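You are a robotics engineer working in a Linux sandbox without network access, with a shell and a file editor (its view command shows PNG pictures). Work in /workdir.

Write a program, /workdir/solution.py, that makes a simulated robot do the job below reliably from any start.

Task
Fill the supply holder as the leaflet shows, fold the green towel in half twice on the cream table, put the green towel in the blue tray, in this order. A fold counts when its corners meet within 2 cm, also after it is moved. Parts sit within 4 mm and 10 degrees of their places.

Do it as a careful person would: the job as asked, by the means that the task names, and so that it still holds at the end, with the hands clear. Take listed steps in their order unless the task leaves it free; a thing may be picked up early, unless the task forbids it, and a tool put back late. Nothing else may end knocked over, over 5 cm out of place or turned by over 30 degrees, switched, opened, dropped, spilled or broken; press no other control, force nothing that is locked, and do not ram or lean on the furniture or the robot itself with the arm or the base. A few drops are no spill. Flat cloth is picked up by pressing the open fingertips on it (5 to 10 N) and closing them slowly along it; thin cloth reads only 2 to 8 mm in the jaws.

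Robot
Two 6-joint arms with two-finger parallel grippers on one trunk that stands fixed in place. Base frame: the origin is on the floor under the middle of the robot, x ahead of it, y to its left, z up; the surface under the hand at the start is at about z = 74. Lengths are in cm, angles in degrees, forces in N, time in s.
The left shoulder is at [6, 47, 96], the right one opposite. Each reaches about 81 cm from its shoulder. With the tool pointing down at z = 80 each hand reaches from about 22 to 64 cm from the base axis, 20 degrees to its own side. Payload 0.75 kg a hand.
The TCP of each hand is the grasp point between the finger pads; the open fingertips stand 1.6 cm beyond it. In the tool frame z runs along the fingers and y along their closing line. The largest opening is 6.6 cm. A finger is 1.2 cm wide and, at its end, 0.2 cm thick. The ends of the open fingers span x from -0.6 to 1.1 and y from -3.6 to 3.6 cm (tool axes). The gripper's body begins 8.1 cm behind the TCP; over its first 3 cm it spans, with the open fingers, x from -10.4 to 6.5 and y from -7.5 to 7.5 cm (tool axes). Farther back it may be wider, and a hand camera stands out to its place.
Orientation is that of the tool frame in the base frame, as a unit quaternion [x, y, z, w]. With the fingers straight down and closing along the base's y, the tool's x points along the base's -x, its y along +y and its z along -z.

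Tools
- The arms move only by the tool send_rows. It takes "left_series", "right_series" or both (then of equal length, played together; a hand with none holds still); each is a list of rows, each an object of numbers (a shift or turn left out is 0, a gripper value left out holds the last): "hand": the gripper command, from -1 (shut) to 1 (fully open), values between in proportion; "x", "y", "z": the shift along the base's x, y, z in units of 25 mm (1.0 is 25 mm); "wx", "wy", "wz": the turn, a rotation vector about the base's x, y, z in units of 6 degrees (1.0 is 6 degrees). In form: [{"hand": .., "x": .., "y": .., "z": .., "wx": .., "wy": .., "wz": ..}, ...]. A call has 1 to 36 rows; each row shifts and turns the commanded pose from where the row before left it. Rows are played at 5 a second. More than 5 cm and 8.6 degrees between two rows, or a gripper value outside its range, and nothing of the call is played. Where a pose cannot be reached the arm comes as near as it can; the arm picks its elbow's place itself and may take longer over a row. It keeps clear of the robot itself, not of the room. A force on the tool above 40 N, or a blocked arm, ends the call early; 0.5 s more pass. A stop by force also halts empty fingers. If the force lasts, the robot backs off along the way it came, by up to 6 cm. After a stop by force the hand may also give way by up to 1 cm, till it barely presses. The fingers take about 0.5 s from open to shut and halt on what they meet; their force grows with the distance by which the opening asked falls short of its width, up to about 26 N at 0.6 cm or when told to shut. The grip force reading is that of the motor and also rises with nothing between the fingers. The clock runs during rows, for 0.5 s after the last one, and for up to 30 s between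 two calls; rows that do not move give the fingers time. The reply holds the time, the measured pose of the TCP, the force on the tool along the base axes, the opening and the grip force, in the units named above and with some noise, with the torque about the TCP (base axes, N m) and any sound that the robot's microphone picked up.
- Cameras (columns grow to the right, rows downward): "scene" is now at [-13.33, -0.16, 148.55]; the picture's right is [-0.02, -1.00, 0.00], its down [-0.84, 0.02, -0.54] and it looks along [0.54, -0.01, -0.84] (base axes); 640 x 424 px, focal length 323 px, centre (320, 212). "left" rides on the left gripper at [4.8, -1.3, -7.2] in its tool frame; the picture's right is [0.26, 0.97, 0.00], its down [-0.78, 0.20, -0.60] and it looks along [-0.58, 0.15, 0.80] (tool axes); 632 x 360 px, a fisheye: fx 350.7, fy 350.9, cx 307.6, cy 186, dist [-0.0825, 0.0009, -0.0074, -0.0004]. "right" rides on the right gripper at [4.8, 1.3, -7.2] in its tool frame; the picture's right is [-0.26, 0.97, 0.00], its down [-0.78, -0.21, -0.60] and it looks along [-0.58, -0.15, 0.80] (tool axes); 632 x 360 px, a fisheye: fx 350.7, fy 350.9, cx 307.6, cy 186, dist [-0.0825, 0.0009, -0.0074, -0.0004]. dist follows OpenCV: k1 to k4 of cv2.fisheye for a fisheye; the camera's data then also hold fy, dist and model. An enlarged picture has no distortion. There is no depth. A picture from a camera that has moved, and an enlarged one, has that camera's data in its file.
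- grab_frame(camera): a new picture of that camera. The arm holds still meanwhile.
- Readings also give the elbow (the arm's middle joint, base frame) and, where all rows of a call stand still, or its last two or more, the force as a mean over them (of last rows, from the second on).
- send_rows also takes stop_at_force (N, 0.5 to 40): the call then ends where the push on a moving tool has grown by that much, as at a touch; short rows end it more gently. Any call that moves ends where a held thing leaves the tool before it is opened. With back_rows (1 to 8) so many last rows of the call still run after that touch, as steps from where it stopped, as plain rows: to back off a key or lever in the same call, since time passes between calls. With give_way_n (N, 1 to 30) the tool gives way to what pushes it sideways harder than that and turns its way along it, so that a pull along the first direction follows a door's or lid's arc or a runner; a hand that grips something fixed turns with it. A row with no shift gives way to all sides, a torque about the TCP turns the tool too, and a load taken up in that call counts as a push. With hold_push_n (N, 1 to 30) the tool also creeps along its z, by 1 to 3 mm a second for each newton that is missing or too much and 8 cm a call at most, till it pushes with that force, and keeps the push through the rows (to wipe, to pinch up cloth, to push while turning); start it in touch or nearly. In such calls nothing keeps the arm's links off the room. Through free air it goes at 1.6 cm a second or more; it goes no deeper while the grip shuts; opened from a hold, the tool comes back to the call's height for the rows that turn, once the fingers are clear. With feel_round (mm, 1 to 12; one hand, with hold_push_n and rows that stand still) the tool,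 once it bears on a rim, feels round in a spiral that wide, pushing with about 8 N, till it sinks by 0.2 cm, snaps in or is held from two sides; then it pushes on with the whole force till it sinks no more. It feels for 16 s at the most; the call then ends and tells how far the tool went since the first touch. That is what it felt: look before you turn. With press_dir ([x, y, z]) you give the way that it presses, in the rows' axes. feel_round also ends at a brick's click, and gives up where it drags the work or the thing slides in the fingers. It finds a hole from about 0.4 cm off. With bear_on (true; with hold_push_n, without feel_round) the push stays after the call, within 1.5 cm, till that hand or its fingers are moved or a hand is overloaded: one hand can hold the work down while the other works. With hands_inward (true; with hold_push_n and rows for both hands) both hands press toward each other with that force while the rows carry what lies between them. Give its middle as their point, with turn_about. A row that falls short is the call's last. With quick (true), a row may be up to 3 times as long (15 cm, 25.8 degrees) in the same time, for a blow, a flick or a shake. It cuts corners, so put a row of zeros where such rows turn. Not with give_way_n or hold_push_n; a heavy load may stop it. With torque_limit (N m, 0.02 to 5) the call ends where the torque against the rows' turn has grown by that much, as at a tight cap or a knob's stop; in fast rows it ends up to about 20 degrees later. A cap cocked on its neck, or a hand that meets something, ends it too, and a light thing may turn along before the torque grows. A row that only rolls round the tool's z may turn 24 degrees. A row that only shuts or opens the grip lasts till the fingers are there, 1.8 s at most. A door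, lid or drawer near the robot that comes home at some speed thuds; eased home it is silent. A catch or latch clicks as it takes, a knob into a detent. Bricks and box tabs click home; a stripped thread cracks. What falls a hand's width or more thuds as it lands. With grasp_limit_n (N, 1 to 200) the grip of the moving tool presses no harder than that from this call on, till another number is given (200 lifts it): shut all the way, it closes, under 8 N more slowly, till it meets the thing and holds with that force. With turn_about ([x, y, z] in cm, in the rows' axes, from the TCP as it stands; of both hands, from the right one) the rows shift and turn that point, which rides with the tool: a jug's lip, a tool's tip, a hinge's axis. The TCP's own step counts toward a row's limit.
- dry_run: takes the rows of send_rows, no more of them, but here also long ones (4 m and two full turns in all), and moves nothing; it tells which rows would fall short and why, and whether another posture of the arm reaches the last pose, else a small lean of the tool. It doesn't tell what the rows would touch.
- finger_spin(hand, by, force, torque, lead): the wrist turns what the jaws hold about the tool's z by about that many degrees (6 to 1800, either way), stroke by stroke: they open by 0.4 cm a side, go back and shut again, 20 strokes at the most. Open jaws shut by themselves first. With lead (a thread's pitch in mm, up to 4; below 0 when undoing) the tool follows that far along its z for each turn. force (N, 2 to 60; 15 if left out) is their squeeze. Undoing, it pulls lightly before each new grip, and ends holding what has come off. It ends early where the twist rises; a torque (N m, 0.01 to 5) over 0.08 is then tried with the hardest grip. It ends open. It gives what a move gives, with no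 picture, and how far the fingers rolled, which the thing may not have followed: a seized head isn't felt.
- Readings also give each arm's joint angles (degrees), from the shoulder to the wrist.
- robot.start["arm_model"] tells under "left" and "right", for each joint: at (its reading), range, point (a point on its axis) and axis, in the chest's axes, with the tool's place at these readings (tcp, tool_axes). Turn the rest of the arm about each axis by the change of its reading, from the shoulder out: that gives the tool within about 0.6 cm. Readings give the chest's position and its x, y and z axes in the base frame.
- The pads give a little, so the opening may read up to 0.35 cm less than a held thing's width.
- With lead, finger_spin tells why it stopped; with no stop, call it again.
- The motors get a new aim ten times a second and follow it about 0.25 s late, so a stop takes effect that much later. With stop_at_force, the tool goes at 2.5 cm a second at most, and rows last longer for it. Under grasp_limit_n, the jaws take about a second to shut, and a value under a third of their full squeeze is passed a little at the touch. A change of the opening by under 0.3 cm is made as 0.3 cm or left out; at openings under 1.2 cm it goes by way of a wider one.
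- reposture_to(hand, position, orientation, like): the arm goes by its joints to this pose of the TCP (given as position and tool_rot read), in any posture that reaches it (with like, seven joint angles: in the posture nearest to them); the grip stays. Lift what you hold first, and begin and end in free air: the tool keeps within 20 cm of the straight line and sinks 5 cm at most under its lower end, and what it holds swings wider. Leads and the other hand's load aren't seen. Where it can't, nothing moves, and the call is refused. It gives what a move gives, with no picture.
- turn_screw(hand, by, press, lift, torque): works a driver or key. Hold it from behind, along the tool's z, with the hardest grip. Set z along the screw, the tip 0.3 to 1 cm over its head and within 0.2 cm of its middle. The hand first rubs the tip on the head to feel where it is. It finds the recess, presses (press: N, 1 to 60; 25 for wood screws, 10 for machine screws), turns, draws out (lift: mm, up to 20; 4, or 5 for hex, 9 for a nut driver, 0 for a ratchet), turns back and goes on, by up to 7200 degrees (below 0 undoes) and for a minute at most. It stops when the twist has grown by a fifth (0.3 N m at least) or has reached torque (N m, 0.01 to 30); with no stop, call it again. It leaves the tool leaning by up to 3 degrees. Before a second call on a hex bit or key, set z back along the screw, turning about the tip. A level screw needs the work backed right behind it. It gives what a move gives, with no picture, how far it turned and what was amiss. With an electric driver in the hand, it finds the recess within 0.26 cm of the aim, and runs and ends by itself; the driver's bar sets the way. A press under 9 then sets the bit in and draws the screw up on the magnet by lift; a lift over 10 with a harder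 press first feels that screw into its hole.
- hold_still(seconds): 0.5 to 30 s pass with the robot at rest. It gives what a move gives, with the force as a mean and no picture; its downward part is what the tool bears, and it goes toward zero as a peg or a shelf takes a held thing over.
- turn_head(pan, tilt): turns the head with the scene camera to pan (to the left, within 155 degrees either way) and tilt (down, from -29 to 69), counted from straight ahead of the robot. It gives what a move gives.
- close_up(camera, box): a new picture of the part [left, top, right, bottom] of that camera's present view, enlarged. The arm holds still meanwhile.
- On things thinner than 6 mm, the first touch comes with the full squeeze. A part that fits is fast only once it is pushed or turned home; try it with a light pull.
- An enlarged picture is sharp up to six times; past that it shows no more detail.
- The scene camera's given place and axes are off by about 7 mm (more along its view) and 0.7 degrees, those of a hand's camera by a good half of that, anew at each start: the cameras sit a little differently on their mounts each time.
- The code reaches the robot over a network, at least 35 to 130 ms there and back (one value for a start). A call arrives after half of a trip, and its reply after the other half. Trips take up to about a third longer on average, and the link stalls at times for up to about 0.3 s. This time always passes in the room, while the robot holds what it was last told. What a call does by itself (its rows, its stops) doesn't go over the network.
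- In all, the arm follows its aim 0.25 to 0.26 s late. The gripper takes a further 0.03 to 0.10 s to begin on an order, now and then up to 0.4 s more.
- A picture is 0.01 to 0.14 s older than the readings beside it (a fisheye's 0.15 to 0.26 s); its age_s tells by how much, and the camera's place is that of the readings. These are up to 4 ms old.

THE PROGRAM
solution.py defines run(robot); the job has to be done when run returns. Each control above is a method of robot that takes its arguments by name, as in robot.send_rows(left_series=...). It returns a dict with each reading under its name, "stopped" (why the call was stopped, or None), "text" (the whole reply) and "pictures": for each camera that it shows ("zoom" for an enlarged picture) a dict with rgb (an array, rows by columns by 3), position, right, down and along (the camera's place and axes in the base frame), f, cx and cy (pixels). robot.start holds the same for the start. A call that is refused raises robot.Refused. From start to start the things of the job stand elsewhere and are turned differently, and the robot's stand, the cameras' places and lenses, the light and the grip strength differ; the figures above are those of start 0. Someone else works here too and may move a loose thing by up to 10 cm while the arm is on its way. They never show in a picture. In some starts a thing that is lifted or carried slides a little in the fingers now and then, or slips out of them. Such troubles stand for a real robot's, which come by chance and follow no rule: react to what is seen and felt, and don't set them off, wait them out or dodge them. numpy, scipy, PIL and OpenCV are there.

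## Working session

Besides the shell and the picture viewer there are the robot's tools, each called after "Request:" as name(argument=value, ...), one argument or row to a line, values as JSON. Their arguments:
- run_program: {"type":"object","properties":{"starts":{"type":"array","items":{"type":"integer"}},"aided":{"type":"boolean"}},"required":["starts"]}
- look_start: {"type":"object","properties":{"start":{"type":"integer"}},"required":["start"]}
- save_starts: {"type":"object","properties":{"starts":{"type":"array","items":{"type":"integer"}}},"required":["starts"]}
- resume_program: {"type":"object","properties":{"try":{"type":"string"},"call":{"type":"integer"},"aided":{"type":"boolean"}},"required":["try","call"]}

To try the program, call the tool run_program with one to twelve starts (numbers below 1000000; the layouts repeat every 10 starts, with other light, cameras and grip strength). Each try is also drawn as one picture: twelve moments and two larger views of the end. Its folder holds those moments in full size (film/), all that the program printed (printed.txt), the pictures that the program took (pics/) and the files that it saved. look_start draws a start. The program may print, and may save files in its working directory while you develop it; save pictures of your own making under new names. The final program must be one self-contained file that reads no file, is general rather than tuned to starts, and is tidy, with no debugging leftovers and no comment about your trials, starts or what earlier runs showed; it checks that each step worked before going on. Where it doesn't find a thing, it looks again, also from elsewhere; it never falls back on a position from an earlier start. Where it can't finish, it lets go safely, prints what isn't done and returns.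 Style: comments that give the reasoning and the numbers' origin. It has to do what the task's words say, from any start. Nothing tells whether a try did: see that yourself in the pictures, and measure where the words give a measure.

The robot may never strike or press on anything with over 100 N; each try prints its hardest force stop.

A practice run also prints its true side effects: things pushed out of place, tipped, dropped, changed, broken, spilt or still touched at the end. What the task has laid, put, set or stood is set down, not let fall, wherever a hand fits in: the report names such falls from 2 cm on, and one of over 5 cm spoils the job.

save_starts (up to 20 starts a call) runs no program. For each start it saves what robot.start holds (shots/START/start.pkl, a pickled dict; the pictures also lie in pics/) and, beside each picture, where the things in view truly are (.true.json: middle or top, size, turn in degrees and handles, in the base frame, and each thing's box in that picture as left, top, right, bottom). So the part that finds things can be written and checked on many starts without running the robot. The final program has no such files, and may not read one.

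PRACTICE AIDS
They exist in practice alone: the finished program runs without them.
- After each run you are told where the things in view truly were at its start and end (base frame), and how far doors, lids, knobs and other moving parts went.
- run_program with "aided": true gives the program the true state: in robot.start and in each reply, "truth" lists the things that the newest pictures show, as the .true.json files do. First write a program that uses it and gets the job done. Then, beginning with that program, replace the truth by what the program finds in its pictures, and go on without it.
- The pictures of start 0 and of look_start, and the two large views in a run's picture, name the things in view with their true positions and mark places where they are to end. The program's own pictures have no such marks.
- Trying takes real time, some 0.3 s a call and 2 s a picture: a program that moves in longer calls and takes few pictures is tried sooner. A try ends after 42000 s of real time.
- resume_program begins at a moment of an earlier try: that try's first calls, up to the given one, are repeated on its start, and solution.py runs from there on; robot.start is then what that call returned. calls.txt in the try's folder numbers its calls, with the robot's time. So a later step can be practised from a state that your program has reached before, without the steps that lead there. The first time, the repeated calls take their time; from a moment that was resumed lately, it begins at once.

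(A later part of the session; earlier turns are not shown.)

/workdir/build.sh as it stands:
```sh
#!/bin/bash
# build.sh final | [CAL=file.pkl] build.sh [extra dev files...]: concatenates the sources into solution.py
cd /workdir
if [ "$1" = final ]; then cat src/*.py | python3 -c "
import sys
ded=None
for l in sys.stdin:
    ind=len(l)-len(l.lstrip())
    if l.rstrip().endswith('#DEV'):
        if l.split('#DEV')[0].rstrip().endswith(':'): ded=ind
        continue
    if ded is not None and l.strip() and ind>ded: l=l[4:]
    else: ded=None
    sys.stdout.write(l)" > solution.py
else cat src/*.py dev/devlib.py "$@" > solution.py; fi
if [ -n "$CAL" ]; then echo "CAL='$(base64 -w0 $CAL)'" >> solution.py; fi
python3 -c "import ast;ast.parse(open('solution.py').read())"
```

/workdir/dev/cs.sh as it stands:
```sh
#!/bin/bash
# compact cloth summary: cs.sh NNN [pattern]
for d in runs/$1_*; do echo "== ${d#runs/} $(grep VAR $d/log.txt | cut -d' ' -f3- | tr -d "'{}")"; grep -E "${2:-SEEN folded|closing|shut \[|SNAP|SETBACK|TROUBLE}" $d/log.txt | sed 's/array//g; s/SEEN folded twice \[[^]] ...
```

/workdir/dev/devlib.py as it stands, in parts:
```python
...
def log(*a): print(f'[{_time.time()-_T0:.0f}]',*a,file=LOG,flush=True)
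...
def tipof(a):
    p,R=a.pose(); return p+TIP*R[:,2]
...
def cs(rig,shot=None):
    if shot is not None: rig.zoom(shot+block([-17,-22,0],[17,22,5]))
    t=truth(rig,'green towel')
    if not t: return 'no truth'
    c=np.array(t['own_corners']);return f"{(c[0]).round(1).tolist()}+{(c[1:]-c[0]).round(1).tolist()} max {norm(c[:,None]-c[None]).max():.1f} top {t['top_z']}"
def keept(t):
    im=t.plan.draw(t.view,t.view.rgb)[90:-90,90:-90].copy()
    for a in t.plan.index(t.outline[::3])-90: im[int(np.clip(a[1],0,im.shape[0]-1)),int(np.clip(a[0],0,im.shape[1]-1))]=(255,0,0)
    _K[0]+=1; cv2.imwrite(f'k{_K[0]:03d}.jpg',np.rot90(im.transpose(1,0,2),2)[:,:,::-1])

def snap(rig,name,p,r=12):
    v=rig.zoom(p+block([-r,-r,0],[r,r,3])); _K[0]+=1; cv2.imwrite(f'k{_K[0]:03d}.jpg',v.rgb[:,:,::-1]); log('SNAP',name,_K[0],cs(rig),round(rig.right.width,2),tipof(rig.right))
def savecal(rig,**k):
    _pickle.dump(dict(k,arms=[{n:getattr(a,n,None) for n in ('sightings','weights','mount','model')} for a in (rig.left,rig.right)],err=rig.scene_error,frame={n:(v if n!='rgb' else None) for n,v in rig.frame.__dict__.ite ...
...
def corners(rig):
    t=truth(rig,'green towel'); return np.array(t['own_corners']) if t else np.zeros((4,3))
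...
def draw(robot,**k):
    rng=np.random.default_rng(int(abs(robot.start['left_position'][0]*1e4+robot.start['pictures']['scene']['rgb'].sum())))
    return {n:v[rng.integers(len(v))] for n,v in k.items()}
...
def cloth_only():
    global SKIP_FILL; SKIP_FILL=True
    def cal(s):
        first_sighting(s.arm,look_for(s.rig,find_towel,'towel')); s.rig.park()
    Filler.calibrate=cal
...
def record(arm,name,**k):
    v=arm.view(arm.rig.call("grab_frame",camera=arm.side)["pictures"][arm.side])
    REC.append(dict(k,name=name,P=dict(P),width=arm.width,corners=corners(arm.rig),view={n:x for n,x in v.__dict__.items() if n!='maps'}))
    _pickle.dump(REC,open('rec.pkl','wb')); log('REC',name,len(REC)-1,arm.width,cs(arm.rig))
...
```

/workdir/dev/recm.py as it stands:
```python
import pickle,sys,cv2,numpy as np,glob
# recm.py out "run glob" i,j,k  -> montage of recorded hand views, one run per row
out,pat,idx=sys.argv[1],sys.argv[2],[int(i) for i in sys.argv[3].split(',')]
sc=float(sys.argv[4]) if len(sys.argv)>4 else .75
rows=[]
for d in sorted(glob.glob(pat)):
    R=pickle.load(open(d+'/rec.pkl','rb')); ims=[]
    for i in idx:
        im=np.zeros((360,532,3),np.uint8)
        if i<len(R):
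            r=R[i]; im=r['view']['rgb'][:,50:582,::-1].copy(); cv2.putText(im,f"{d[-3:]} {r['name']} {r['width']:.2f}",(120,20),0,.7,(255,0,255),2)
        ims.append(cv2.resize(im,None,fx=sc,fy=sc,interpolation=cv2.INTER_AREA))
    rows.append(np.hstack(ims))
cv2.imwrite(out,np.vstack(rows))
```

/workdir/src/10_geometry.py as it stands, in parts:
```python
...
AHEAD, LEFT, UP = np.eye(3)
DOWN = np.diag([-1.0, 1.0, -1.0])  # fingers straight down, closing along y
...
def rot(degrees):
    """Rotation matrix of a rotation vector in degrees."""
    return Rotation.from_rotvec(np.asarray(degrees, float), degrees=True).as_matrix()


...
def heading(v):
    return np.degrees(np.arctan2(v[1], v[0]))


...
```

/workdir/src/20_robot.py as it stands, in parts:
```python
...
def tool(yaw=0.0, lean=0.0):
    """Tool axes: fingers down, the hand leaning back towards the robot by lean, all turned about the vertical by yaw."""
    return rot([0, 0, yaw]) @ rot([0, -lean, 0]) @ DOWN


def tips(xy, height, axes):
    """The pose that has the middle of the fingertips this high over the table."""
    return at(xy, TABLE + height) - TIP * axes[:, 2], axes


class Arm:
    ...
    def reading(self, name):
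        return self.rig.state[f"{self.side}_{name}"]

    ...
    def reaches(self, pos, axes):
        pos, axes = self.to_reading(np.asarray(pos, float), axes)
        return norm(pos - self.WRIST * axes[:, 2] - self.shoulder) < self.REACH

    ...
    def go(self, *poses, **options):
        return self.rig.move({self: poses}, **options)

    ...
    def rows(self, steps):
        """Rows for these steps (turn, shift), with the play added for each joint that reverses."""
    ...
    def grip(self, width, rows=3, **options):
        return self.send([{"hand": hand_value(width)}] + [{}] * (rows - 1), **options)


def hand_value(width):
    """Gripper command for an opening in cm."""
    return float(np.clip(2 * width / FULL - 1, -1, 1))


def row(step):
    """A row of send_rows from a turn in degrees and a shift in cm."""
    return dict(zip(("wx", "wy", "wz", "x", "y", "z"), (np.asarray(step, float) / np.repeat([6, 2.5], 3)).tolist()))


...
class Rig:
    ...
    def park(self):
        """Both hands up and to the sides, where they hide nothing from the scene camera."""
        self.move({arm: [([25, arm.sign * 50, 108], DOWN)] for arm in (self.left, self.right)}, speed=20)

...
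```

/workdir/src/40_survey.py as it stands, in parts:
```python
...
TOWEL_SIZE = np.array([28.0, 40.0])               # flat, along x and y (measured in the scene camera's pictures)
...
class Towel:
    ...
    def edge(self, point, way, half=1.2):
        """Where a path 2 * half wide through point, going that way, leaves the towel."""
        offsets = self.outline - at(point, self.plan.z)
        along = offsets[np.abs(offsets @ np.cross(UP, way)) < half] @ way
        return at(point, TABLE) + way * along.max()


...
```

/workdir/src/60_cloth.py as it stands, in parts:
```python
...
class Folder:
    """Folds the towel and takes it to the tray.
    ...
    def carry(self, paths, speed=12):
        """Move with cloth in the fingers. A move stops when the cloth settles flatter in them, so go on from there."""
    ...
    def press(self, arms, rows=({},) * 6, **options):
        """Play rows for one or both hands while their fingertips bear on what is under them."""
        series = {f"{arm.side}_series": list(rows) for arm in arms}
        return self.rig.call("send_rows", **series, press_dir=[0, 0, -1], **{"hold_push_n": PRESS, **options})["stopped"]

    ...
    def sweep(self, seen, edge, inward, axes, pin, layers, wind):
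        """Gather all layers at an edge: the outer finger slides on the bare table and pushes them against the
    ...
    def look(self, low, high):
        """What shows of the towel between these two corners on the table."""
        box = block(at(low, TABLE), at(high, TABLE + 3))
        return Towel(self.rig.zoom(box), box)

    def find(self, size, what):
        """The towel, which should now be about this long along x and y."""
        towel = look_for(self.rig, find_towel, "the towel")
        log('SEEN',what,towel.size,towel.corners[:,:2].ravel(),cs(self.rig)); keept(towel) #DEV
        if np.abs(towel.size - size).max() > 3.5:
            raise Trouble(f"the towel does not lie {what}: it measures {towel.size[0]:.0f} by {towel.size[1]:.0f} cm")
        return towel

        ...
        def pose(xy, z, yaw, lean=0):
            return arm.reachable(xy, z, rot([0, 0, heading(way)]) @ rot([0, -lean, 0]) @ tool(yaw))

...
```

View /tmp/m.png

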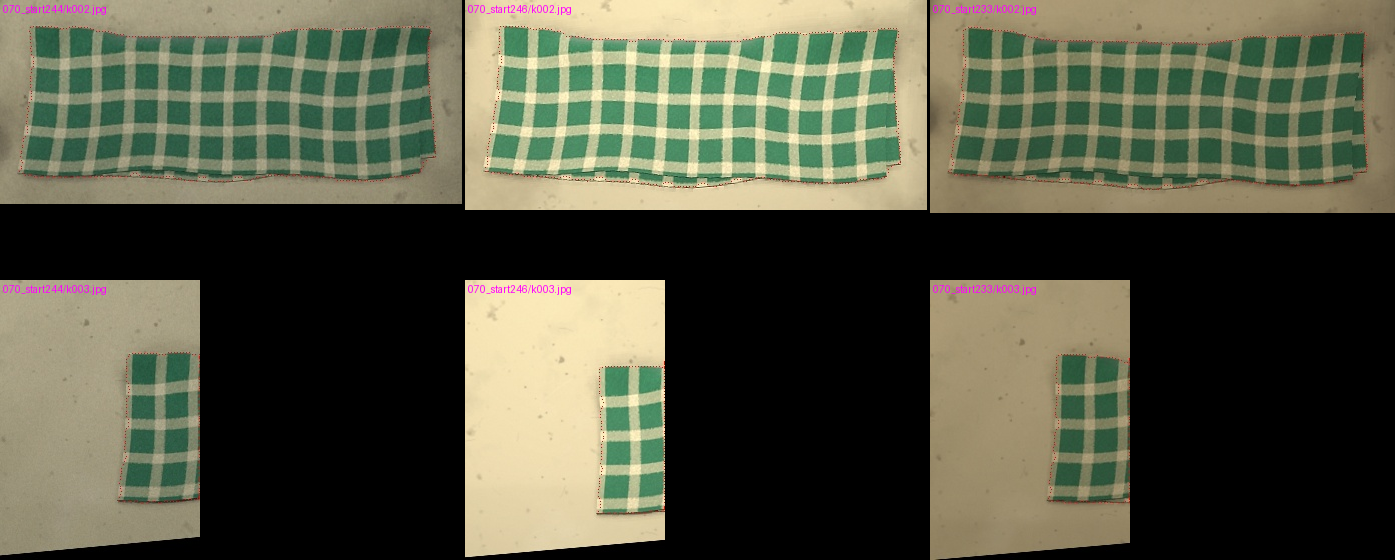

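View /tmp/m3.png

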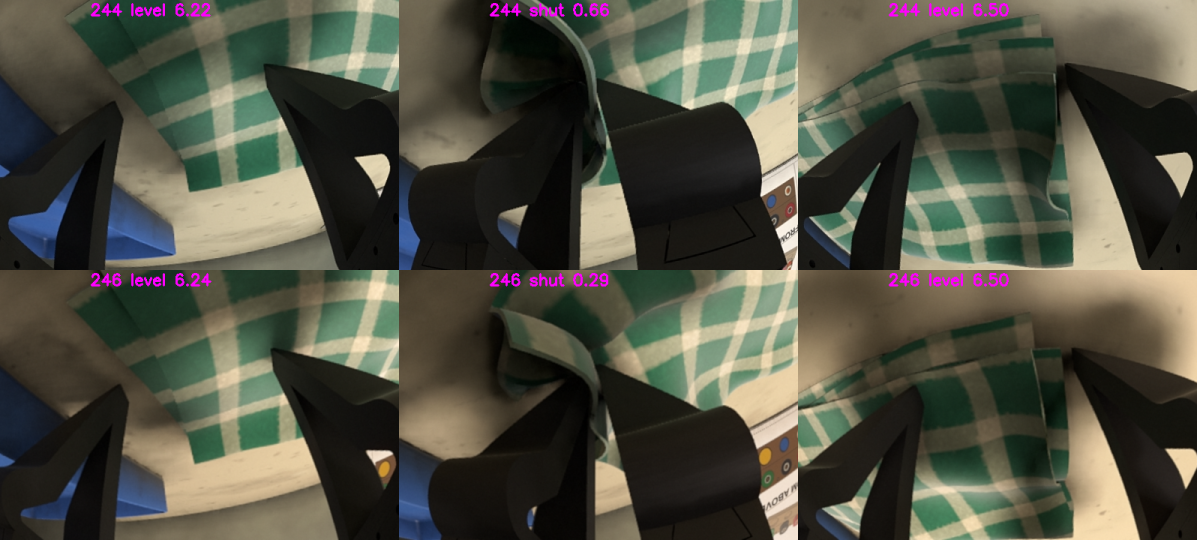

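```bash
cd /workdir
cat > dev/exp42.py <<'E'
def stroke(self,p,vec,force,name):
    arm=self.rig.right; R=tool(0)
    arm.go(tips(p,9,R),tips(p,3.5,R),speed=17,opening=0.2); arm.go(tips(p,1.3,R),speed=5)
    self.press([arm],[{}]*5,hold_push_n=force,bear_on=True); a=tipof(arm); f=arm.reading('force')
    self.press([arm],arm.rows([np.r_[0,0,0,np.array(vec)/5]]*5)+[{}],hold_push_n=force,bear_on=True); b=tipof(arm); f2=arm.reading('force')
    arm.go((arm.pose()[0]+7*UP,R),speed=12)
    log('STROKE',name,force,'moved',b-a,'z',a[2].round(2),f,f2); record(arm,name)
def second_fold(self):
    arm, strip = self.rig.right, self.find(TOWEL_SIZE / [2, 1], "folded once")
    ahead, left = strip.axes.T[:2]; d=P['d2']; lean=30 if P['rel']==0 else 0
    near=strip.edge(strip.corners[1]+5*ahead+4*left,-ahead)
    end = strip.edge(near + d * ahead, -left)
    x = end[0]
    back = next((b for b in range(0, 30, 5) if arm.reaches(*tips((x-2, -3.5), 3, rot([-lean, 0, 0]) @ tool(0, b)))), 30)
    arm.go(([32, -38, 98], DOWN), speed=17)
    self.sweep(strip, end, left, tool(heading(ahead), back), P['pin2'], 2, P['wind2'])
    def over(xy, z, lean=0):
        poses = [tips(xy, z, rot([-less, 0, 0]) @ tool(0, back)) for less in range(lean, lean - 20, -2)]
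        return next((pose for pose in poses if arm.reaches(*pose)), poses[-1])
    self.carry({arm: [over((x, -19), 7, -10), over((x, -25), 13, -20), over((x, -29), 17, -15)]})
    tail = self.look((x - 11, -8), (x + 14, 8))
    log('dragged',back,cs(self.rig)); log('  seen',tail.corners[:,:2].ravel()); keept(tail)
    c0=tail.corners[0]; n1,n2=[tail.edge(c0+5*AHEAD-k*LEFT,-AHEAD,0.5) for k in(1.5,7)]
    log('  tail turn',round(heading(n1-n2)-90,1))
    end = tail.edge(n1 + (d-0.2) * AHEAD, LEFT)
    if P['rel']==0:
        self.carry({arm: [over(end - 19.3 * LEFT, 17), over(end - 12.3 * LEFT, 11, 10), over(end - 7 * LEFT, 5.5, 25)]})
        self.carry({arm: [over(end - 3.1 * LEFT, 2.8, 30)]})
        record(arm,'over')
        arm.grip(6.0, rows=3)
        record(arm,'open')
        tcp, axes = arm.pose()
        arm.go((tcp - 2 * axes[:, 2] + 6 * UP, axes), (tcp + 12 * UP, tool(0, back)), speed=12)
    else:
        self.carry({arm: [over(end - 19.3 * LEFT, 17), over(end - 12.3 * LEFT, 11, 10), over(end - 7.5 * LEFT, 5.5, 10)]})
        self.carry({arm: [over(end - P['short'] * LEFT, 1.8, -2)]},speed=8)
        self.press([arm], [{}] * 6, hold_push_n=5, bear_on=True)
        record(arm,'pinned'); log('   tip',tipof(arm)-end,arm.reading('force'))
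        self.press([arm], [{"hand": hand_value(w), **row(np.r_[0, 0, 0, 0.37 * LEFT])} for w in np.linspace(1.1, 6.4, 8)] + [{}] * 2,hold_push_n=5, bear_on=True)
        record(arm,'opened'); log('   tip',tipof(arm)-end,arm.reading('force'),self.rig.state['stopped'])
        tcp, axes = arm.pose()
        arm.go((tcp + 7 * UP, axes), speed=12)
    record(arm,'lifted')
    self.rig.park(); pack=self.find(TOWEL_SIZE/2,'folded twice'); snap(self.rig,'FOLD2',pack.corners[0]+[6,-6,0],9)
    for k,(vec,force) in enumerate(P['strokes']):
        stroke(self,c0+3.5*AHEAD-4*LEFT,vec+(0,),force,f's{vec}')
    if P['strokes']: self.rig.park(); snap(self.rig,'STROKED',pack.corners[0]+[6,-6,0],9)
Folder.second_fold=second_fold
Folder.transfer=Folder.check_stowed=lambda s: savecal(s.rig,edge=s.near-2)
_run=run
def run(robot):
    global P; cloth_only()
    P=draw(robot,d2=[3.2,4.6],rel=[0,2,2],short=[5.2],pin2=[5.5],wind2=[0.3],f=[3,6])
    P['strokes']=[((0,2),P['f']),((2,0),P['f']),((-2,0),P['f']),((0,-2),P['f'])]
    log('VAR',{k:P[k] for k in('d2','rel','f')})
    _init=Folder.__init__
    def init(s,*a): _init(s,*a); s.near+=2
    Folder.__init__=init
    _run(robot)
E
./build.sh dev/exp42.py && python3 dev/mock.py | tail -3
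```

```text
All done.
mock ok, calls 77
```

Request:
run_program(
  starts=[230,232,233,237,238,244,246,235],
  aided=true,
)

```text
start 230: the program ran to its end; ended at 152 s after 113 calls; force stops 0; side effects: none; picture: runs/071_start230/film.png
truly, at the start (base frame, cm): green wire spool middle [43.4, 43.2, 75.5], turned -92.0 degrees; red wire spool middle [40.3, 54.5, 75.5], turned -176.0 degrees; black wire spool middle [36.3, 27.5, 75.5], turned -26.0 degrees; glue bottle middle [49.8, 50.3, 77.9], turned -51.0 degrees; blue fuse jar middle [36.3, 34.7, 76.1], turned -118.0 degrees; yellow grease pot middle [34.6, 42.6, 75.6], turned 12.0 degrees; green towel middle [42.1, 2.2, 74.1], its own corners [[26.1, 21.8, 74.1], [29.5, -18.2, 74.1], [57.2, -16.9, 74.1], [53.8, 23.1, 74.1]], 100% lying open; cream table top [60.0, 1.5, 74.0], turned -90.0 degrees; towel tray top [45.0, -33.0, 74.4], turned -90.0 degrees; blue tray middle [45.0, -33.0, 75.7], turned -90.0 degrees; leaflet middle [75.4, 29.7, 87.3], turned -102.0 degrees
truly, at the end (base frame, cm): green wire spool middle [43.4, 43.2, 75.5], turned -92.0 degrees; red wire spool middle [40.3, 54.5, 75.5], turned -176.0 degrees; black wire spool middle [36.3, 27.5, 75.5], turned -26.0 degrees; glue bottle middle [49.8, 50.3, 77.9], turned -51.0 degrees; blue fuse jar middle [36.3, 34.7, 76.1], turned -118.0 degrees; yellow grease pot middle [34.6, 42.6, 75.6], turned 12.0 degrees; green towel middle [39.8, -7.0, 74.6], its own corners [[34.5, 4.4, 74.1], [34.9, 2.6, 74.5], [35.1, 0.7, 76.5], [34.5, 3.1, 74.1]], 28% lying open; cream table top [60.0, 1.5, 74.0], turned -90.0 degrees; towel tray top [45.0, -33.0, 74.4], turned -90.0 degrees; blue tray middle [45.0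, -33.0, 75.7], turned -90.0 degrees
All done.

start 232: the program ran to its end; ended at 150 s after 112 calls; force stops 0; side effects: none; picture: runs/071_start232/film.png
truly, at the start (base frame, cm): green wire spool middle [55.9, 51.4, 75.5], turned 69.0 degrees; red wire spool middle [49.5, 28.3, 75.5], turned -66.0 degrees; black wire spool middle [38.4, 42.5, 75.5], turned -151.0 degrees; glue bottle middle [38.4, 33.8, 77.9], turned 66.0 degrees; blue fuse jar middle [33.7, 53.8, 76.1], turned 80.0 degrees; yellow grease pot middle [43.2, 53.1, 75.6], turned -28.0 degrees; green towel middle [51.9, 0.5, 74.1], its own corners [[34.6, 18.9, 74.1], [40.8, -20.7, 74.1], [68.3, -17.5, 74.1], [62.1, 22.1, 74.1]], 100% lying open; cream table top [65.0, 1.5, 74.0], turned -90.0 degrees; towel tray top [50.0, -33.0, 74.4], turned -90.0 degrees; blue tray middle [50.0, -33.0, 75.7], turned -90.0 degrees
truly, at the end (base frame, cm): green wire spool middle [55.9, 51.4, 75.5], turned 69.0 degrees; red wire spool middle [49.5, 28.3, 75.5], turned -66.0 degrees; black wire spool middle [38.4, 42.5, 75.5], turned -151.0 degrees; glue bottle middle [38.4, 33.8, 77.9], turned 66.0 degrees; blue fuse jar middle [33.7, 53.8, 76.1], turned 80.0 degrees; yellow grease pot middle [43.2, 53.1, 75.6], turned -28.0 degrees; green towel middle [38.6, -8.7, 74.6], its own corners [[32.4, 1.1, 74.3], [33.1, 1.4, 74.5], [33.1, 0.5, 76.0], [33.1, 0.3, 74.1]], 27% lying open; cream table top [65.0, 1.5, 74.0], turned -90.0 degrees; towel tray top [50.0, -33.0, 74.4], turned -90.0 degrees
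All done.

start 233: the program ran to its end; ended at 155 s after 113 calls; force stops 0; side effects: none; picture: runs/071_start233/film.png
truly, at the start (base frame, cm): green wire spool middle [32.6, 54.3, 75.5], turned -175.0 degrees; red wire spool middle [37.7, 35.2, 75.5], turned -91.0 degrees; black wire spool middle [39.2, 27.9, 75.5], turned 89.0 degrees; glue bottle middle [47.2, 51.1, 77.9], turned -42.0 degrees; blue fuse jar middle [44.4, 42.1, 76.1], turned -132.0 degrees; yellow grease pot middle [30.3, 42.2, 75.6], turned -99.0 degrees; green towel middle [46.2, -1.3, 74.1], its own corners [[30.3, 18.4, 74.1], [33.5, -21.6, 74.1], [61.2, -20.5, 74.1], [58.0, 19.5, 74.1]], 100% lying open; cream table top [60.0, 1.5, 74.0], turned -90.0 degrees; towel tray top [45.0, -33.0, 74.4], turned -90.0 degrees; blue tray middle [45.0, -33.0, 75.7], turned -90.0 degrees
truly, at the end (base frame, cm): green wire spool middle [32.6, 54.3, 75.5], turned -175.0 degrees; red wire spool middle [37.7, 35.2, 75.5], turned -91.0 degrees; black wire spool middle [39.2, 27.9, 75.5], turned 89.0 degrees; glue bottle middle [47.2, 51.1, 77.9], turned -42.0 degrees; blue fuse jar middle [44.4, 42.1, 76.1], turned -132.0 degrees; yellow grease pot middle [30.3, 42.2, 75.6], turned -99.0 degrees; green towel middle [40.0, -9.1, 74.5], its own corners [[34.0, 1.5, 74.3], [34.1, 0.8, 74.4], [34.8, -0.2, 76.2], [34.8, 0.3, 74.1]], 27% lying open; cream table top [60.0, 1.5, 74.0], turned -90.0 degrees; towel tray top [45.0, -33.0, 74.4], turned -90.0 degrees; blue tray middle [45.0, -33.0, 75.7], turned -90.0 degrees
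All done.

start 237: the program ran to its end; ended at 159 s after 113 calls; force stops 0; side effects: none; picture: runs/071_start237/film.png
truly, at the start (base frame, cm): green wire spool middle [46.6, 47.5, 75.5], turned 171.0 degrees; red wire spool middle [42.5, 29.1, 75.5], turned -100.0 degrees; black wire spool middle [51.5, 30.7, 75.5], turned -166.0 degrees; glue bottle middle [49.1, 37.0, 77.9], turned -175.0 degrees; blue fuse jar middle [42.7, 37.4, 76.1], turned 32.0 degrees; yellow grease pot middle [62.8, 51.9, 75.6], turned 32.0 degrees; green towel middle [52.9, -1.1, 74.1], its own corners [[37.2, 18.7, 74.1], [40.0, -21.3, 74.1], [67.7, -20.4, 74.1], [64.9, 19.6, 74.1]], 100% lying open; cream table top [70.0, 1.5, 74.0], turned -90.0 degrees; towel tray top [55.0, -33.0, 74.4], turned -90.0 degrees; blue tray middle [55.0, -33.0, 75.7], turned -90.0 degrees
truly, at the end (base frame, cm): green wire spool middle [46.6, 47.5, 75.5], turned 171.0 degrees; red wire spool middle [42.5, 29.1, 75.5], turned -100.0 degrees; black wire spool middle [51.5, 30.7, 75.5], turned -166.0 degrees; glue bottle middle [49.1, 37.0, 77.9], turned -175.0 degrees; blue fuse jar middle [42.7, 37.4, 76.1], turned 32.0 degrees; yellow grease pot middle [62.8, 51.9, 75.6], turned 32.0 degrees; green towel middle [45.3, -9.7, 74.6], its own corners [[39.5, 1.2, 74.2], [39.8, -0.4, 74.5], [39.7, -1.0, 75.7], [39.7, 0.1, 74.1]], 27% lying open; cream table top [70.0, 1.5, 74.0], turned -90.0 degrees; towel tray top [55.0, -33.0, 74.4], turned -90.0 degrees
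All done.

start 238: the program ran to its end; ended at 147 s after 114 calls; force stops 0; side effects: none; picture: runs/071_start238/film.png
truly, at the start (base frame, cm): green wire spool middle [39.7, 51.2, 75.5], turned 84.0 degrees; red wire spool middle [38.2, 42.1, 75.5], turned 133.0 degrees; black wire spool middle [41.4, 32.9, 75.5], turned 86.0 degrees; glue bottle middle [31.3, 30.3, 77.9], turned 83.0 degrees; blue fuse jar middle [29.2, 47.0, 76.1], turned -40.0 degrees; yellow grease pot middle [50.6, 53.5, 75.6], turned 106.0 degrees; green towel middle [48.8, 1.0, 74.1], its own corners [[30.9, 18.8, 74.1], [38.3, -20.6, 74.1], [65.7, -16.5, 74.1], [58.3, 22.9, 74.1]], 100% lying open; cream table top [60.0, 1.5, 74.0], turned -90.0 degrees; towel tray top [45.0, -33.0, 74.4], turned -90.0 degrees; blue tray middle [45.0, -33.0, 75.7], turned -90.0 degrees
truly, at the end (base frame, cm): green wire spool middle [39.7, 51.2, 75.5], turned 84.0 degrees; red wire spool middle [38.2, 42.1, 75.5], turned 133.0 degrees; black wire spool middle [41.4, 32.9, 75.5], turned 86.0 degrees; glue bottle middle [31.3, 30.3, 77.9], turned 83.0 degrees; blue fuse jar middle [29.2, 47.0, 76.1], turned -40.0 degrees; yellow grease pot middle [50.6, 53.5, 75.6], turned 106.0 degrees; green towel middle [39.8, -8.5, 74.6], its own corners [[33.2, 1.9, 74.3], [34.4, 1.3, 74.5], [34.2, 0.8, 75.5], [34.0, 1.0, 74.1]], 27% lying open; cream table top [60.0, 1.5, 74.0], turned -90.0 degrees; towel tray top [45.0, -33.0, 74.4], turned -90.0 degrees; blue tray middle [45.0, -33.0, 75.7], turned -90.0 degrees
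All done.

start 244: the program ran to its end; ended at 153 s after 113 calls; force stops 0; side effects: none; picture: runs/071_start244/film.png
truly, at the start (base frame, cm): green wire spool middle [44.1, 29.9, 75.5], turned 84.0 degrees; red wire spool middle [34.8, 27.6, 75.5], turned 148.0 degrees; black wire spool middle [34.0, 43.8, 75.5], turned 72.0 degrees; glue bottle middle [42.9, 53.7, 77.9], turned -149.0 degrees; blue fuse jar middle [55.1, 51.4, 76.1], turned 86.0 degrees; yellow grease pot middle [30.4, 36.1, 75.6], turned 148.0 degrees; green towel middle [47.6, -1.1, 74.1], its own corners [[31.8, 18.6, 74.1], [34.8, -21.4, 74.1], [62.5, -20.4, 74.1], [59.5, 19.6, 74.1]], 100% lying open; cream table top [60.0, 1.5, 74.0], turned -90.0 degrees; towel tray top [45.0, -33.0, 74.4], turned -90.0 degrees; blue tray middle [45.0, -33.0, 75.7], turned -90.0 degrees
truly, at the end (base frame, cm): green wire spool middle [44.1, 29.9, 75.5], turned 84.0 degrees; red wire spool middle [34.8, 27.6, 75.5], turned 148.0 degrees; black wire spool middle [34.0, 43.8, 75.5], turned 72.0 degrees; glue bottle middle [42.9, 53.7, 77.9], turned -149.0 degrees; blue fuse jar middle [55.1, 51.4, 76.1], turned 86.0 degrees; yellow grease pot middle [30.4, 36.1, 75.6], turned 148.0 degrees; green towel middle [39.1, -10.4, 74.6], its own corners [[32.6, 0.2, 74.3], [33.1, -1.1, 74.4], [34.0, -3.1, 76.5], [33.5, -0.7, 74.1]], 28% lying open; cream table top [60.0, 1.5, 74.0], turned -90.0 degrees; towel tray top [45.0, -33.0, 74.4], turned -90.0 degrees; blue tray middle [45.0, -33.0, 75.7], turned -90.0 degrees
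All done.

start 246: the program ran to its end; ended at 148 s after 113 calls; force stops 0; side effects: none; picture: runs/071_start246/film.png
truly, at the start (base frame, cm): green wire spool middle [37.6, 50.0, 75.5], turned 9.0 degrees; red wire spool middle [33.7, 41.1, 75.5], turned 110.0 degrees; black wire spool middle [39.0, 30.3, 75.5], turned -22.0 degrees; glue bottle middle [30.3, 33.9, 77.9], turned 122.0 degrees; blue fuse jar middle [26.6, 51.7, 76.1], turned -160.0 degrees; yellow grease pot middle [26.2, 41.6, 75.6], turned 119.0 degrees; green towel middle [43.9, 1.6, 74.1], its own corners [[30.1, 22.7, 74.1], [29.3, -17.4, 74.1], [57.0, -19.0, 74.1], [57.8, 21.1, 74.1]], 100% lying open; cream table top [55.0, 1.5, 74.0], turned -90.0 degrees; towel tray top [40.0, -33.0, 74.4], turned -90.0 degrees; blue tray middle [40.0, -33.0, 75.7], turned -90.0 degrees
truly, at the end (base frame, cm): green wire spool middle [37.6, 50.0, 75.5], turned 9.0 degrees; red wire spool middle [33.7, 41.1, 75.5], turned 110.0 degrees; black wire spool middle [39.0, 30.3, 75.5], turned -22.0 degrees; glue bottle middle [30.3, 33.9, 77.9], turned 122.0 degrees; blue fuse jar middle [26.6, 51.7, 76.1], turned -160.0 degrees; yellow grease pot middle [26.2, 41.6, 75.6], turned 119.0 degrees; green towel middle [33.9, -9.6, 74.8], its own corners [[26.2, -0.1, 74.1], [26.8, -0.9, 74.6], [26.9, -2.6, 75.6], [28.3, -0.4, 74.1]], 27% lying open; cream table top [55.0, 1.5, 74.0], turned -90.0 degrees; towel tray top [40.0, -33.0, 74.4], turned -90.0 degrees; blue tray middle [40.0, -33.0, 75.7], turned -90.0 degrees
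All done.

start 235: the program ran to its end; ended at 151 s after 114 calls; force stops 0; side effects: none; picture: runs/071_start235/film.png
truly, at the start (base frame, cm): green wire spool middle [48.8, 53.8, 75.5], turned -96.0 degrees; red wire spool middle [43.6, 30.4, 75.5], turned 112.0 degrees; black wire spool middle [36.6, 29.2, 75.5], turned -179.0 degrees; glue bottle middle [39.0, 47.2, 77.9], turned -130.0 degrees; blue fuse jar middle [27.7, 30.0, 76.1], turned -71.0 degrees; yellow grease pot middle [38.2, 39.0, 75.6], turned 31.0 degrees; green towel middle [50.7, 0.0, 74.1], its own corners [[35.8, 20.4, 74.1], [37.0, -19.7, 74.1], [64.7, -19.9, 74.1], [63.5, 20.2, 74.1]], 100% lying open; cream table top [60.0, 1.5, 74.0], turned -90.0 degrees; towel tray top [45.0, -33.0, 74.4], turned -90.0 degrees; blue tray middle [45.0, -33.0, 75.7], turned -90.0 degrees; leaflet middle [80.8, 35.4, 87.3], turned -95.0 degrees
truly, at the end (base frame, cm): green wire spool middle [48.8, 53.8, 75.5], turned -96.0 degrees; red wire spool middle [43.6, 30.4, 75.5], turned 112.0 degrees; black wire spool middle [36.6, 29.2, 75.5], turned -179.0 degrees; glue bottle middle [39.0, 47.2, 77.9], turned -130.0 degrees; blue fuse jar middle [27.7, 30.0, 76.1], turned -71.0 degrees; yellow grease pot middle [38.2, 39.0, 75.6], turned 31.0 degrees; green towel middle [39.1, -10.2, 74.6], its own corners [[33.2, 0.9, 74.3], [34.0, -0.3, 74.5], [34.4, -0.8, 75.2], [33.9, -0.3, 74.1]], 28% lying open; cream table top [60.0, 1.5, 74.0], turned -90.0 degrees; towel tray top [45.0, -33.0, 74.4], turned -90.0 degrees; blue tray middle [45.0, -33.0, 75.7], turned -90.0 degrees
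All done.
```

```bash
cd /workdir && dev/cs.sh 071 "SEEN folded once|REC|dragged|tail turn|  tip|SETBACK|TROUBLE" 150 | sed 's/ top .*//; s/^REC //'
```

```text
== 071_start230 d2: 4.6, rel: 2, f: 6
S1 [35.2,22.5,74.1]+[[-0.5,-40.1,0.1],[0.0,-41.5,0.0],[0.0,-1.5,0.0]] max 41.5
level 0 6.18 [35.2,22.5,74.1]+[[-0.5,-40.1,0.1],[0.0,-41.5,0.1],[0.0,-1.5,0.0]] max 41.5
shut 1 0.81 [34.7,21.9,74.1]+[[1.2,-35.7,3.4],[2.8,-37.2,0.6],[0.1,-1.4,0.0]] max 37.3
dragged 0 [33.1,1.7,74.2]+[[1.8,-29.6,19.2],[3.1,-30.8,15.5],[0.1,-1.3,-0.1]] max 35.3
tail turn -3.1
pinned 2 0.27 [33.6,2.3,74.1]+[[0.5,-5.0,4.2],[1.4,-7.3,0.8],[0.1,-1.3,0.0]] max 7.5
tip [ 0.11 -4.81 1.3 ] [-1.0,0.4,1.1]
opened 3 6.4 [34.4,2.4,74.1]+[[0.5,-1.9,0.9],[1.6,-4.7,2.7],[0.1,-1.3,0.0]] max 5.7
tip [ 0.71 -2.58 0.77] [-4.2,-9.2,7.2] None
lifted 4 6.37 [34.0,2.1,74.1]+[[0.5,-1.8,0.4],[1.1,-3.7,2.6],[0.1,-1.3,0.0]] max 4.7
s(0,2) 5 0.19 [34.8,5.1,74.1]+[[0.3,-1.9,0.4],[0.7,-3.7,2.5],[0.0,-1.4,0.0]] max 4.5
s(2,0) 6 0.19 [36.8,5.8,74.1]+[[0.2,-1.8,0.4],[0.2,-3.7,2.4],[-0.1,-1.3,0.0]] max 4.4
s(-2,0) 7 0.19 [35.3,5.8,74.2]+[[0.2,-1.8,0.3],[0.2,-3.8,2.4],[-0.1,-1.4,-0.1]] max 4.5
s(0,-2) 8 0.19 [34.5,4.4,74.1]+[[0.4,-1.8,0.4],[0.6,-3.7,2.4],[0.0,-1.3,0.0]] max 4.5
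== 071_start232 d2: 4.6, rel: 0, f: 3
S1 [35.6,22.7,74.2]+[[-0.7,-40.0,0.1],[-0.4,-41.3,-0.1],[0.1,-1.3,-0.1]] max 41.3
level 0 6.25 [35.6,22.7,74.2]+[[-0.7,-40.0,0.0],[-0.4,-41.3,-0.1],[0.1,-1.3,-0.1]] max 41.3
shut 1 0.33 [35.1,21.7,74.2]+[[1.1,-35.7,3.2],[3.0,-36.6,0.1],[0.1,-1.3,-0.1]] max 36.7
dragged 15 [32.4,0.1,74.3]+[[2.2,-30.7,18.3],[3.5,-31.0,15.1],[0.7,-0.8,-0.2]] max 35.8
tail turn 3.1
over 2 0.28 [32.4,0.0,74.3]+[[0.5,-1.7,4.1],[1.6,-4.9,2.7],[0.7,-0.7,-0.2]] max 5.8
open 3 6.0 [32.4,0.0,74.3]+[[0.7,0.1,0.9],[0.5,-1.2,2.0],[0.7,-0.7,-0.2]] max 2.4
lifted 4 6.0 [32.4,0.0,74.3]+[[0.8,0.3,0.2],[0.9,-0.3,1.6],[0.7,-0.7,-0.2]] max 1.9
s(0,2) 5 0.12 [32.6,2.0,74.3]+[[0.7,0.3,0.2],[0.8,-0.5,1.7],[0.7,-0.7,-0.2]] max 1.9
s(2,0) 6 0.12 [34.7,2.4,74.3]+[[0.7,0.3,0.2],[0.7,-0.6,1.7],[0.6,-0.8,-0.2]] max 1.9
s(-2,0) 7 0.12 [33.0,2.5,74.3]+[[0.8,0.2,0.2],[0.8,-0.6,1.7],[0.7,-0.8,-0.2]] max 2.0
s(0,-2) 8 0.12 [32.4,1.1,74.3]+[[0.7,0.3,0.2],[0.7,-0.6,1.7],[0.7,-0.8,-0.2]] max 1.9
== 071_start233 d2: 4.6, rel: 2, f: 3
S1 [35.8,22.5,74.2]+[[-0.5,-40.2,0.0],[0.0,-41.5,-0.1],[0.8,-1.5,-0.1]] max 41.5
level 0 6.29 [35.8,22.5,74.2]+[[-0.5,-40.1,0.0],[0.0,-41.4,-0.1],[0.8,-1.5,-0.1]] max 41.4
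shut 1 0.69 [35.4,21.9,74.2]+[[1.3,-34.9,3.5],[3.2,-36.8,0.2],[0.8,-1.4,-0.1]] max 36.9
dragged 0 [33.3,0.3,74.3]+[[1.4,-29.2,18.9],[2.9,-30.9,14.9],[0.9,-1.2,-0.2]] max 34.8
tail turn 1.0
pinned 2 0.27 [33.3,0.3,74.2]+[[1.0,-4.4,4.9],[2.8,-7.1,1.4],[0.9,-1.2,-0.1]] max 7.8
tip [ 0.41 -4.87 1.7 ] [1.2,0.3,5.1]
opened 3 6.4 [33.7,0.6,74.2]+[[0.3,-0.6,0.2],[2.0,-3.2,3.2],[0.9,-1.2,-0.1]] max 4.9
tip [ 0.74 -2.78 0.67] [-3.3,-6.4,6.1] None
lifted 4 6.38 [33.6,0.6,74.3]+[[0.3,-0.7,0.2],[1.2,-1.7,2.0],[0.9,-1.2,-0.2]] max 2.9
s(0,2) 5 0.17 [34.0,2.3,74.3]+[[0.3,-0.6,0.2],[1.0,-1.7,1.9],[0.8,-1.2,-0.2]] max 2.7
s(2,0) 6 0.17 [36.1,2.9,74.3]+[[0.1,-0.7,0.2],[0.8,-1.8,1.9],[0.6,-1.3,-0.2]] max 2.7
s(-2,0) 7 0.17 [34.6,3.1,74.3]+[[0.2,-0.7,0.1],[0.8,-1.8,1.9],[0.8,-1.3,-0.2]] max 2.7
s(0,-2) 8 0.17 [34.0,1.5,74.3]+[[0.1,-0.7,0.1],[0.8,-1.7,1.9],[0.8,-1.2,-0.2]] max 2.7
== 071_start235 d2: 4.6, rel: 2, f: 3
S1 [35.3,22.3,74.1]+[[-0.2,-40.0,0.1],[0.4,-41.5,0.0],[0.4,-1.6,0.0]] max 41.5
level 0 6.26 [35.3,22.3,74.1]+[[-0.2,-39.9,0.2],[0.4,-41.4,0.1],[0.4,-1.6,0.0]] max 41.4
shut 1 0.7 [34.9,21.8,74.1]+[[1.8,-36.7,2.6],[3.6,-37.2,0.5],[0.5,-1.5,0.0]] max 37.4
dragged 0 [32.4,0.6,74.3]+[[1.8,-31.1,18.4],[3.0,-31.1,15.2],[0.8,-1.1,-0.2]] max 36.2
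tail turn 1.0
pinned 2 0.27 [32.2,0.2,74.3]+[[0.7,-4.2,3.5],[1.8,-6.3,0.4],[0.8,-1.1,-0.2]] max 6.6
tip [ 0.09 -4.98 0.95] [1.0,1.5,2.6]
opened 3 6.43 [32.6,-0.2,74.2]+[[1.0,-1.2,0.6],[2.1,-5.4,2.7],[0.8,-1.1,-0.1]] max 6.4
tip [ 0.46 -2.85 0.68] [-4.0,-7.2,7.6] None
lifted 4 6.42 [32.3,-0.3,74.3]+[[1.0,-1.2,0.2],[1.4,-2.6,2.0],[0.9,-1.1,-0.2]] max 3.6
s(0,2) 5 0.19 [32.8,1.3,74.3]+[[0.8,-1.2,0.2],[1.5,-1.8,0.8],[0.7,-1.2,-0.2]] max 2.5
s(2,0) 6 0.19 [35.0,2.1,74.3]+[[0.8,-1.3,0.2],[1.2,-1.8,0.8],[0.7,-1.3,-0.2]] max 2.3
s(-2,0) 7 0.19 [33.7,2.3,74.3]+[[0.8,-1.2,0.2],[1.2,-1.7,0.9],[0.7,-1.2,-0.2]] max 2.3
s(0,-2) 8 0.19 [33.2,0.9,74.3]+[[0.8,-1.2,0.2],[1.2,-1.7,0.9],[0.7,-1.2,-0.2]] max 2.3
== 071_start237 d2: 4.6, rel: 2, f: 3
S1 [40.4,22.2,74.1]+[[0.0,-40.0,0.1],[0.4,-41.4,0.0],[0.0,-1.3,0.0]] max 41.4
level 0 6.22 [40.4,22.2,74.1]+[[0.0,-39.9,0.1],[0.3,-41.3,0.0],[0.0,-1.3,0.0]] max 41.3
shut 1 0.88 [40.1,21.7,74.2]+[[1.4,-34.9,3.4],[2.2,-37.2,0.2],[0.0,-1.3,-0.1]] max 37.3
dragged 0 [38.0,0.2,74.2]+[[2.5,-29.5,19.2],[3.1,-30.6,15.3],[0.2,-1.2,-0.1]] max 35.3
tail turn -3.1
pinned 2 0.27 [38.3,0.4,74.2]+[[0.9,-4.5,4.1],[1.4,-6.9,0.5],[0.2,-1.1,-0.1]] max 7.1
tip [ 0.13 -5.01 1.1 ] [-2.5,-1.0,2.8]
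opened 3 6.39 [39.0,0.6,74.2]+[[0.4,-1.6,0.5],[1.0,-3.5,2.5],[0.1,-1.2,-0.1]] max 4.4
tip [ 0.8 -2.62 0.66] [-5.1,-6.4,7.5] None
lifted 4 6.39 [39.0,0.6,74.2]+[[0.3,-1.6,0.3],[0.8,-3.6,2.5],[0.1,-1.2,-0.1]] max 4.5
s(0,2) 5 0.14 [39.5,2.5,74.2]+[[0.2,-1.6,0.2],[0.3,-2.2,1.6],[0.1,-1.2,-0.1]] max 2.7
s(2,0) 6 0.14 [41.5,3.1,74.2]+[[0.1,-1.6,0.2],[0.0,-2.2,1.6],[0.0,-1.2,-0.1]] max 2.7
s(-2,0) 7 0.14 [40.2,2.9,74.2]+[[0.1,-1.6,0.2],[0.0,-2.2,1.5],[0.0,-1.2,-0.1]] max 2.7
s(0,-2) 8 0.14 [39.5,1.2,74.2]+[[0.3,-1.6,0.3],[0.2,-2.2,1.5],[0.2,-1.1,-0.1]] max 2.7
== 071_start238 d2: 4.6, rel: 2, f: 6
S1 [35.8,22.7,74.2]+[[-0.9,-40.1,0.0],[-0.6,-41.4,-0.1],[0.4,-1.4,-0.1]] max 41.4
level 0 6.25 [35.8,22.7,74.2]+[[-0.9,-40.1,0.0],[-0.6,-41.4,-0.1],[0.4,-1.5,-0.1]] max 41.4
shut 1 0.68 [35.2,22.1,74.2]+[[0.7,-35.0,3.3],[2.4,-37.0,0.5],[0.5,-1.4,-0.1]] max 37.1
dragged 0 [33.3,1.8,74.3]+[[1.2,-29.8,18.8],[2.9,-30.9,15.3],[0.7,-1.0,-0.2]] max 35.3
tail turn 1.0
pinned 2 0.27 [32.7,1.1,74.3]+[[1.4,-3.8,3.7],[2.8,-6.3,0.5],[0.8,-1.0,-0.2]] max 6.9
tip [ 0.28 -4.81 1.08] [-0.1,1.1,2.4]
opened 3 6.39 [33.4,1.1,74.2]+[[1.5,-1.4,2.3],[2.0,-6.0,2.2],[0.8,-1.0,-0.1]] max 6.7
tip [ 0.87 -2.62 0.73] [-3.9,-8.0,6.9] None
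lifted 4 6.36 [33.5,1.1,74.2]+[[1.2,-0.8,0.8],[1.3,-2.4,2.5],[0.7,-1.0,-0.1]] max 3.7
s(0,2) 5 0.2 [34.0,2.9,74.3]+[[1.1,-0.8,0.2],[1.1,-1.2,1.2],[0.7,-1.0,-0.2]] max 2.0
s(2,0) 6 0.2 [35.8,3.7,74.3]+[[1.1,-0.8,0.2],[1.0,-1.3,1.2],[0.6,-1.1,-0.2]] max 2.0
s(-2,0) 7 0.2 [34.0,3.5,74.3]+[[1.2,-0.7,0.2],[1.0,-1.2,1.2],[0.7,-1.0,-0.2]] max 2.0
s(0,-2) 8 0.2 [33.2,1.9,74.3]+[[1.2,-0.6,0.2],[1.0,-1.1,1.2],[0.8,-0.9,-0.2]] max 1.9
== 071_start244 d2: 4.6, rel: 2, f: 3
S1 [34.4,22.3,74.2]+[[0.0,-40.0,0.0],[0.6,-41.3,-0.1],[0.5,-1.3,-0.1]] max 41.3
level 0 6.24 [34.4,22.3,74.2]+[[0.0,-39.9,0.0],[0.6,-41.2,0.0],[0.5,-1.3,-0.1]] max 41.2
shut 1 0.74 [34.1,22.0,74.2]+[[1.4,-36.3,3.0],[3.1,-37.3,0.3],[0.6,-1.3,-0.1]] max 37.4
dragged 0 [32.2,0.0,74.3]+[[2.4,-30.0,19.0],[3.6,-30.6,15.3],[0.9,-0.9,-0.2]] max 35.6
tail turn 2.1
pinned 2 0.27 [32.0,-0.2,74.3]+[[1.0,-4.3,3.4],[1.7,-6.8,0.3],[0.9,-0.9,-0.2]] max 7.0
tip [-0.09 -5.06 0.6 ] [-3.1,-0.5,7.1]
opened 3 6.45 [32.5,-1.2,74.2]+[[0.9,-1.5,0.3],[2.3,-4.7,2.6],[0.9,-0.9,-0.1]] max 5.8
tip [ 0.38 -2.97 0.66] [-3.4,-5.7,6.1] None
lifted 4 6.43 [32.3,-1.3,74.3]+[[0.7,-1.5,0.2],[1.5,-3.2,2.1],[1.0,-0.9,-0.2]] max 4.1
s(0,2) 5 0.14 [32.5,0.6,74.3]+[[0.6,-1.5,0.2],[1.4,-3.7,2.2],[1.0,-1.0,-0.2]] max 4.5
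s(2,0) 6 0.14 [34.8,1.6,74.3]+[[0.4,-1.4,0.1],[1.0,-3.3,2.1],[0.8,-1.0,-0.2]] max 4.0
s(-2,0) 7 0.14 [33.1,1.7,74.3]+[[0.4,-1.4,0.2],[1.2,-3.4,2.2],[0.9,-1.0,-0.2]] max 4.2
s(0,-2) 8 0.14 [32.6,0.2,74.3]+[[0.5,-1.3,0.1],[1.4,-3.3,2.2],[0.9,-0.9,-0.2]] max 4.2
== 071_start246 d2: 3.2, rel: 2, f: 6
S1 [33.5,22.7,74.2]+[[-0.6,-40.1,0.0],[-0.1,-41.2,-0.1],[0.6,-1.2,-0.1]] max 41.2
level 0 6.19 [33.5,22.7,74.2]+[[-0.6,-40.0,0.0],[-0.1,-41.2,-0.1],[0.6,-1.2,-0.1]] max 41.2
shut 1 0.29 [33.1,22.3,74.2]+[[2.5,-36.0,4.0],[1.5,-35.2,0.0],[0.6,-1.2,-0.1]] max 36.3
dragged 0 [26.1,-0.2,74.1]+[[8.3,-29.3,19.8],[7.2,-28.1,15.9],[2.0,-0.3,0.0]] max 36.3
tail turn 7.3
pinned 2 0.29 [26.3,0.4,74.1]+[[2.1,-6.5,4.5],[1.2,-6.1,0.3],[2.0,-0.5,0.0]] max 8.2
tip [ 0.08 -5.04 0.72] [-0.5,-1.1,10.5]
opened 3 6.42 [26.3,-0.7,74.1]+[[2.0,-2.5,3.0],[1.3,-5.9,0.4],[1.9,-0.4,0.0]] max 6.1
tip [ 0.27 -2.88 0.79] [-2.7,-6.9,6.2] None
lifted 4 6.4 [26.2,-0.7,74.1]+[[0.5,-0.9,0.6],[0.9,-3.7,2.9],[2.0,-0.4,0.0]] max 4.8
s(0,2) 5 0.19 [26.6,1.2,74.1]+[[0.5,-0.8,0.5],[0.5,-2.5,1.6],[2.0,-0.4,0.0]] max 3.0
s(2,0) 6 0.19 [28.6,1.9,74.1]+[[0.5,-0.8,0.5],[0.3,-2.6,1.7],[2.0,-0.5,0.0]] max 3.2
s(-2,0) 7 0.19 [26.9,1.6,74.1]+[[0.5,-0.8,0.5],[0.4,-2.5,1.5],[2.0,-0.5,0.0]] max 3.0
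s(0,-2) 8 0.19 [26.2,-0.1,74.1]+[[0.6,-0.8,0.5],[0.7,-2.5,1.5],[2.1,-0.3,0.0]] max 3.0
```

```bash
cd /workdir && python3 dev/recm.py /tmp/m3.png "runs/071_start23[0235]" 1,2,3,4,5 0.55
```

```text
(no output)
```

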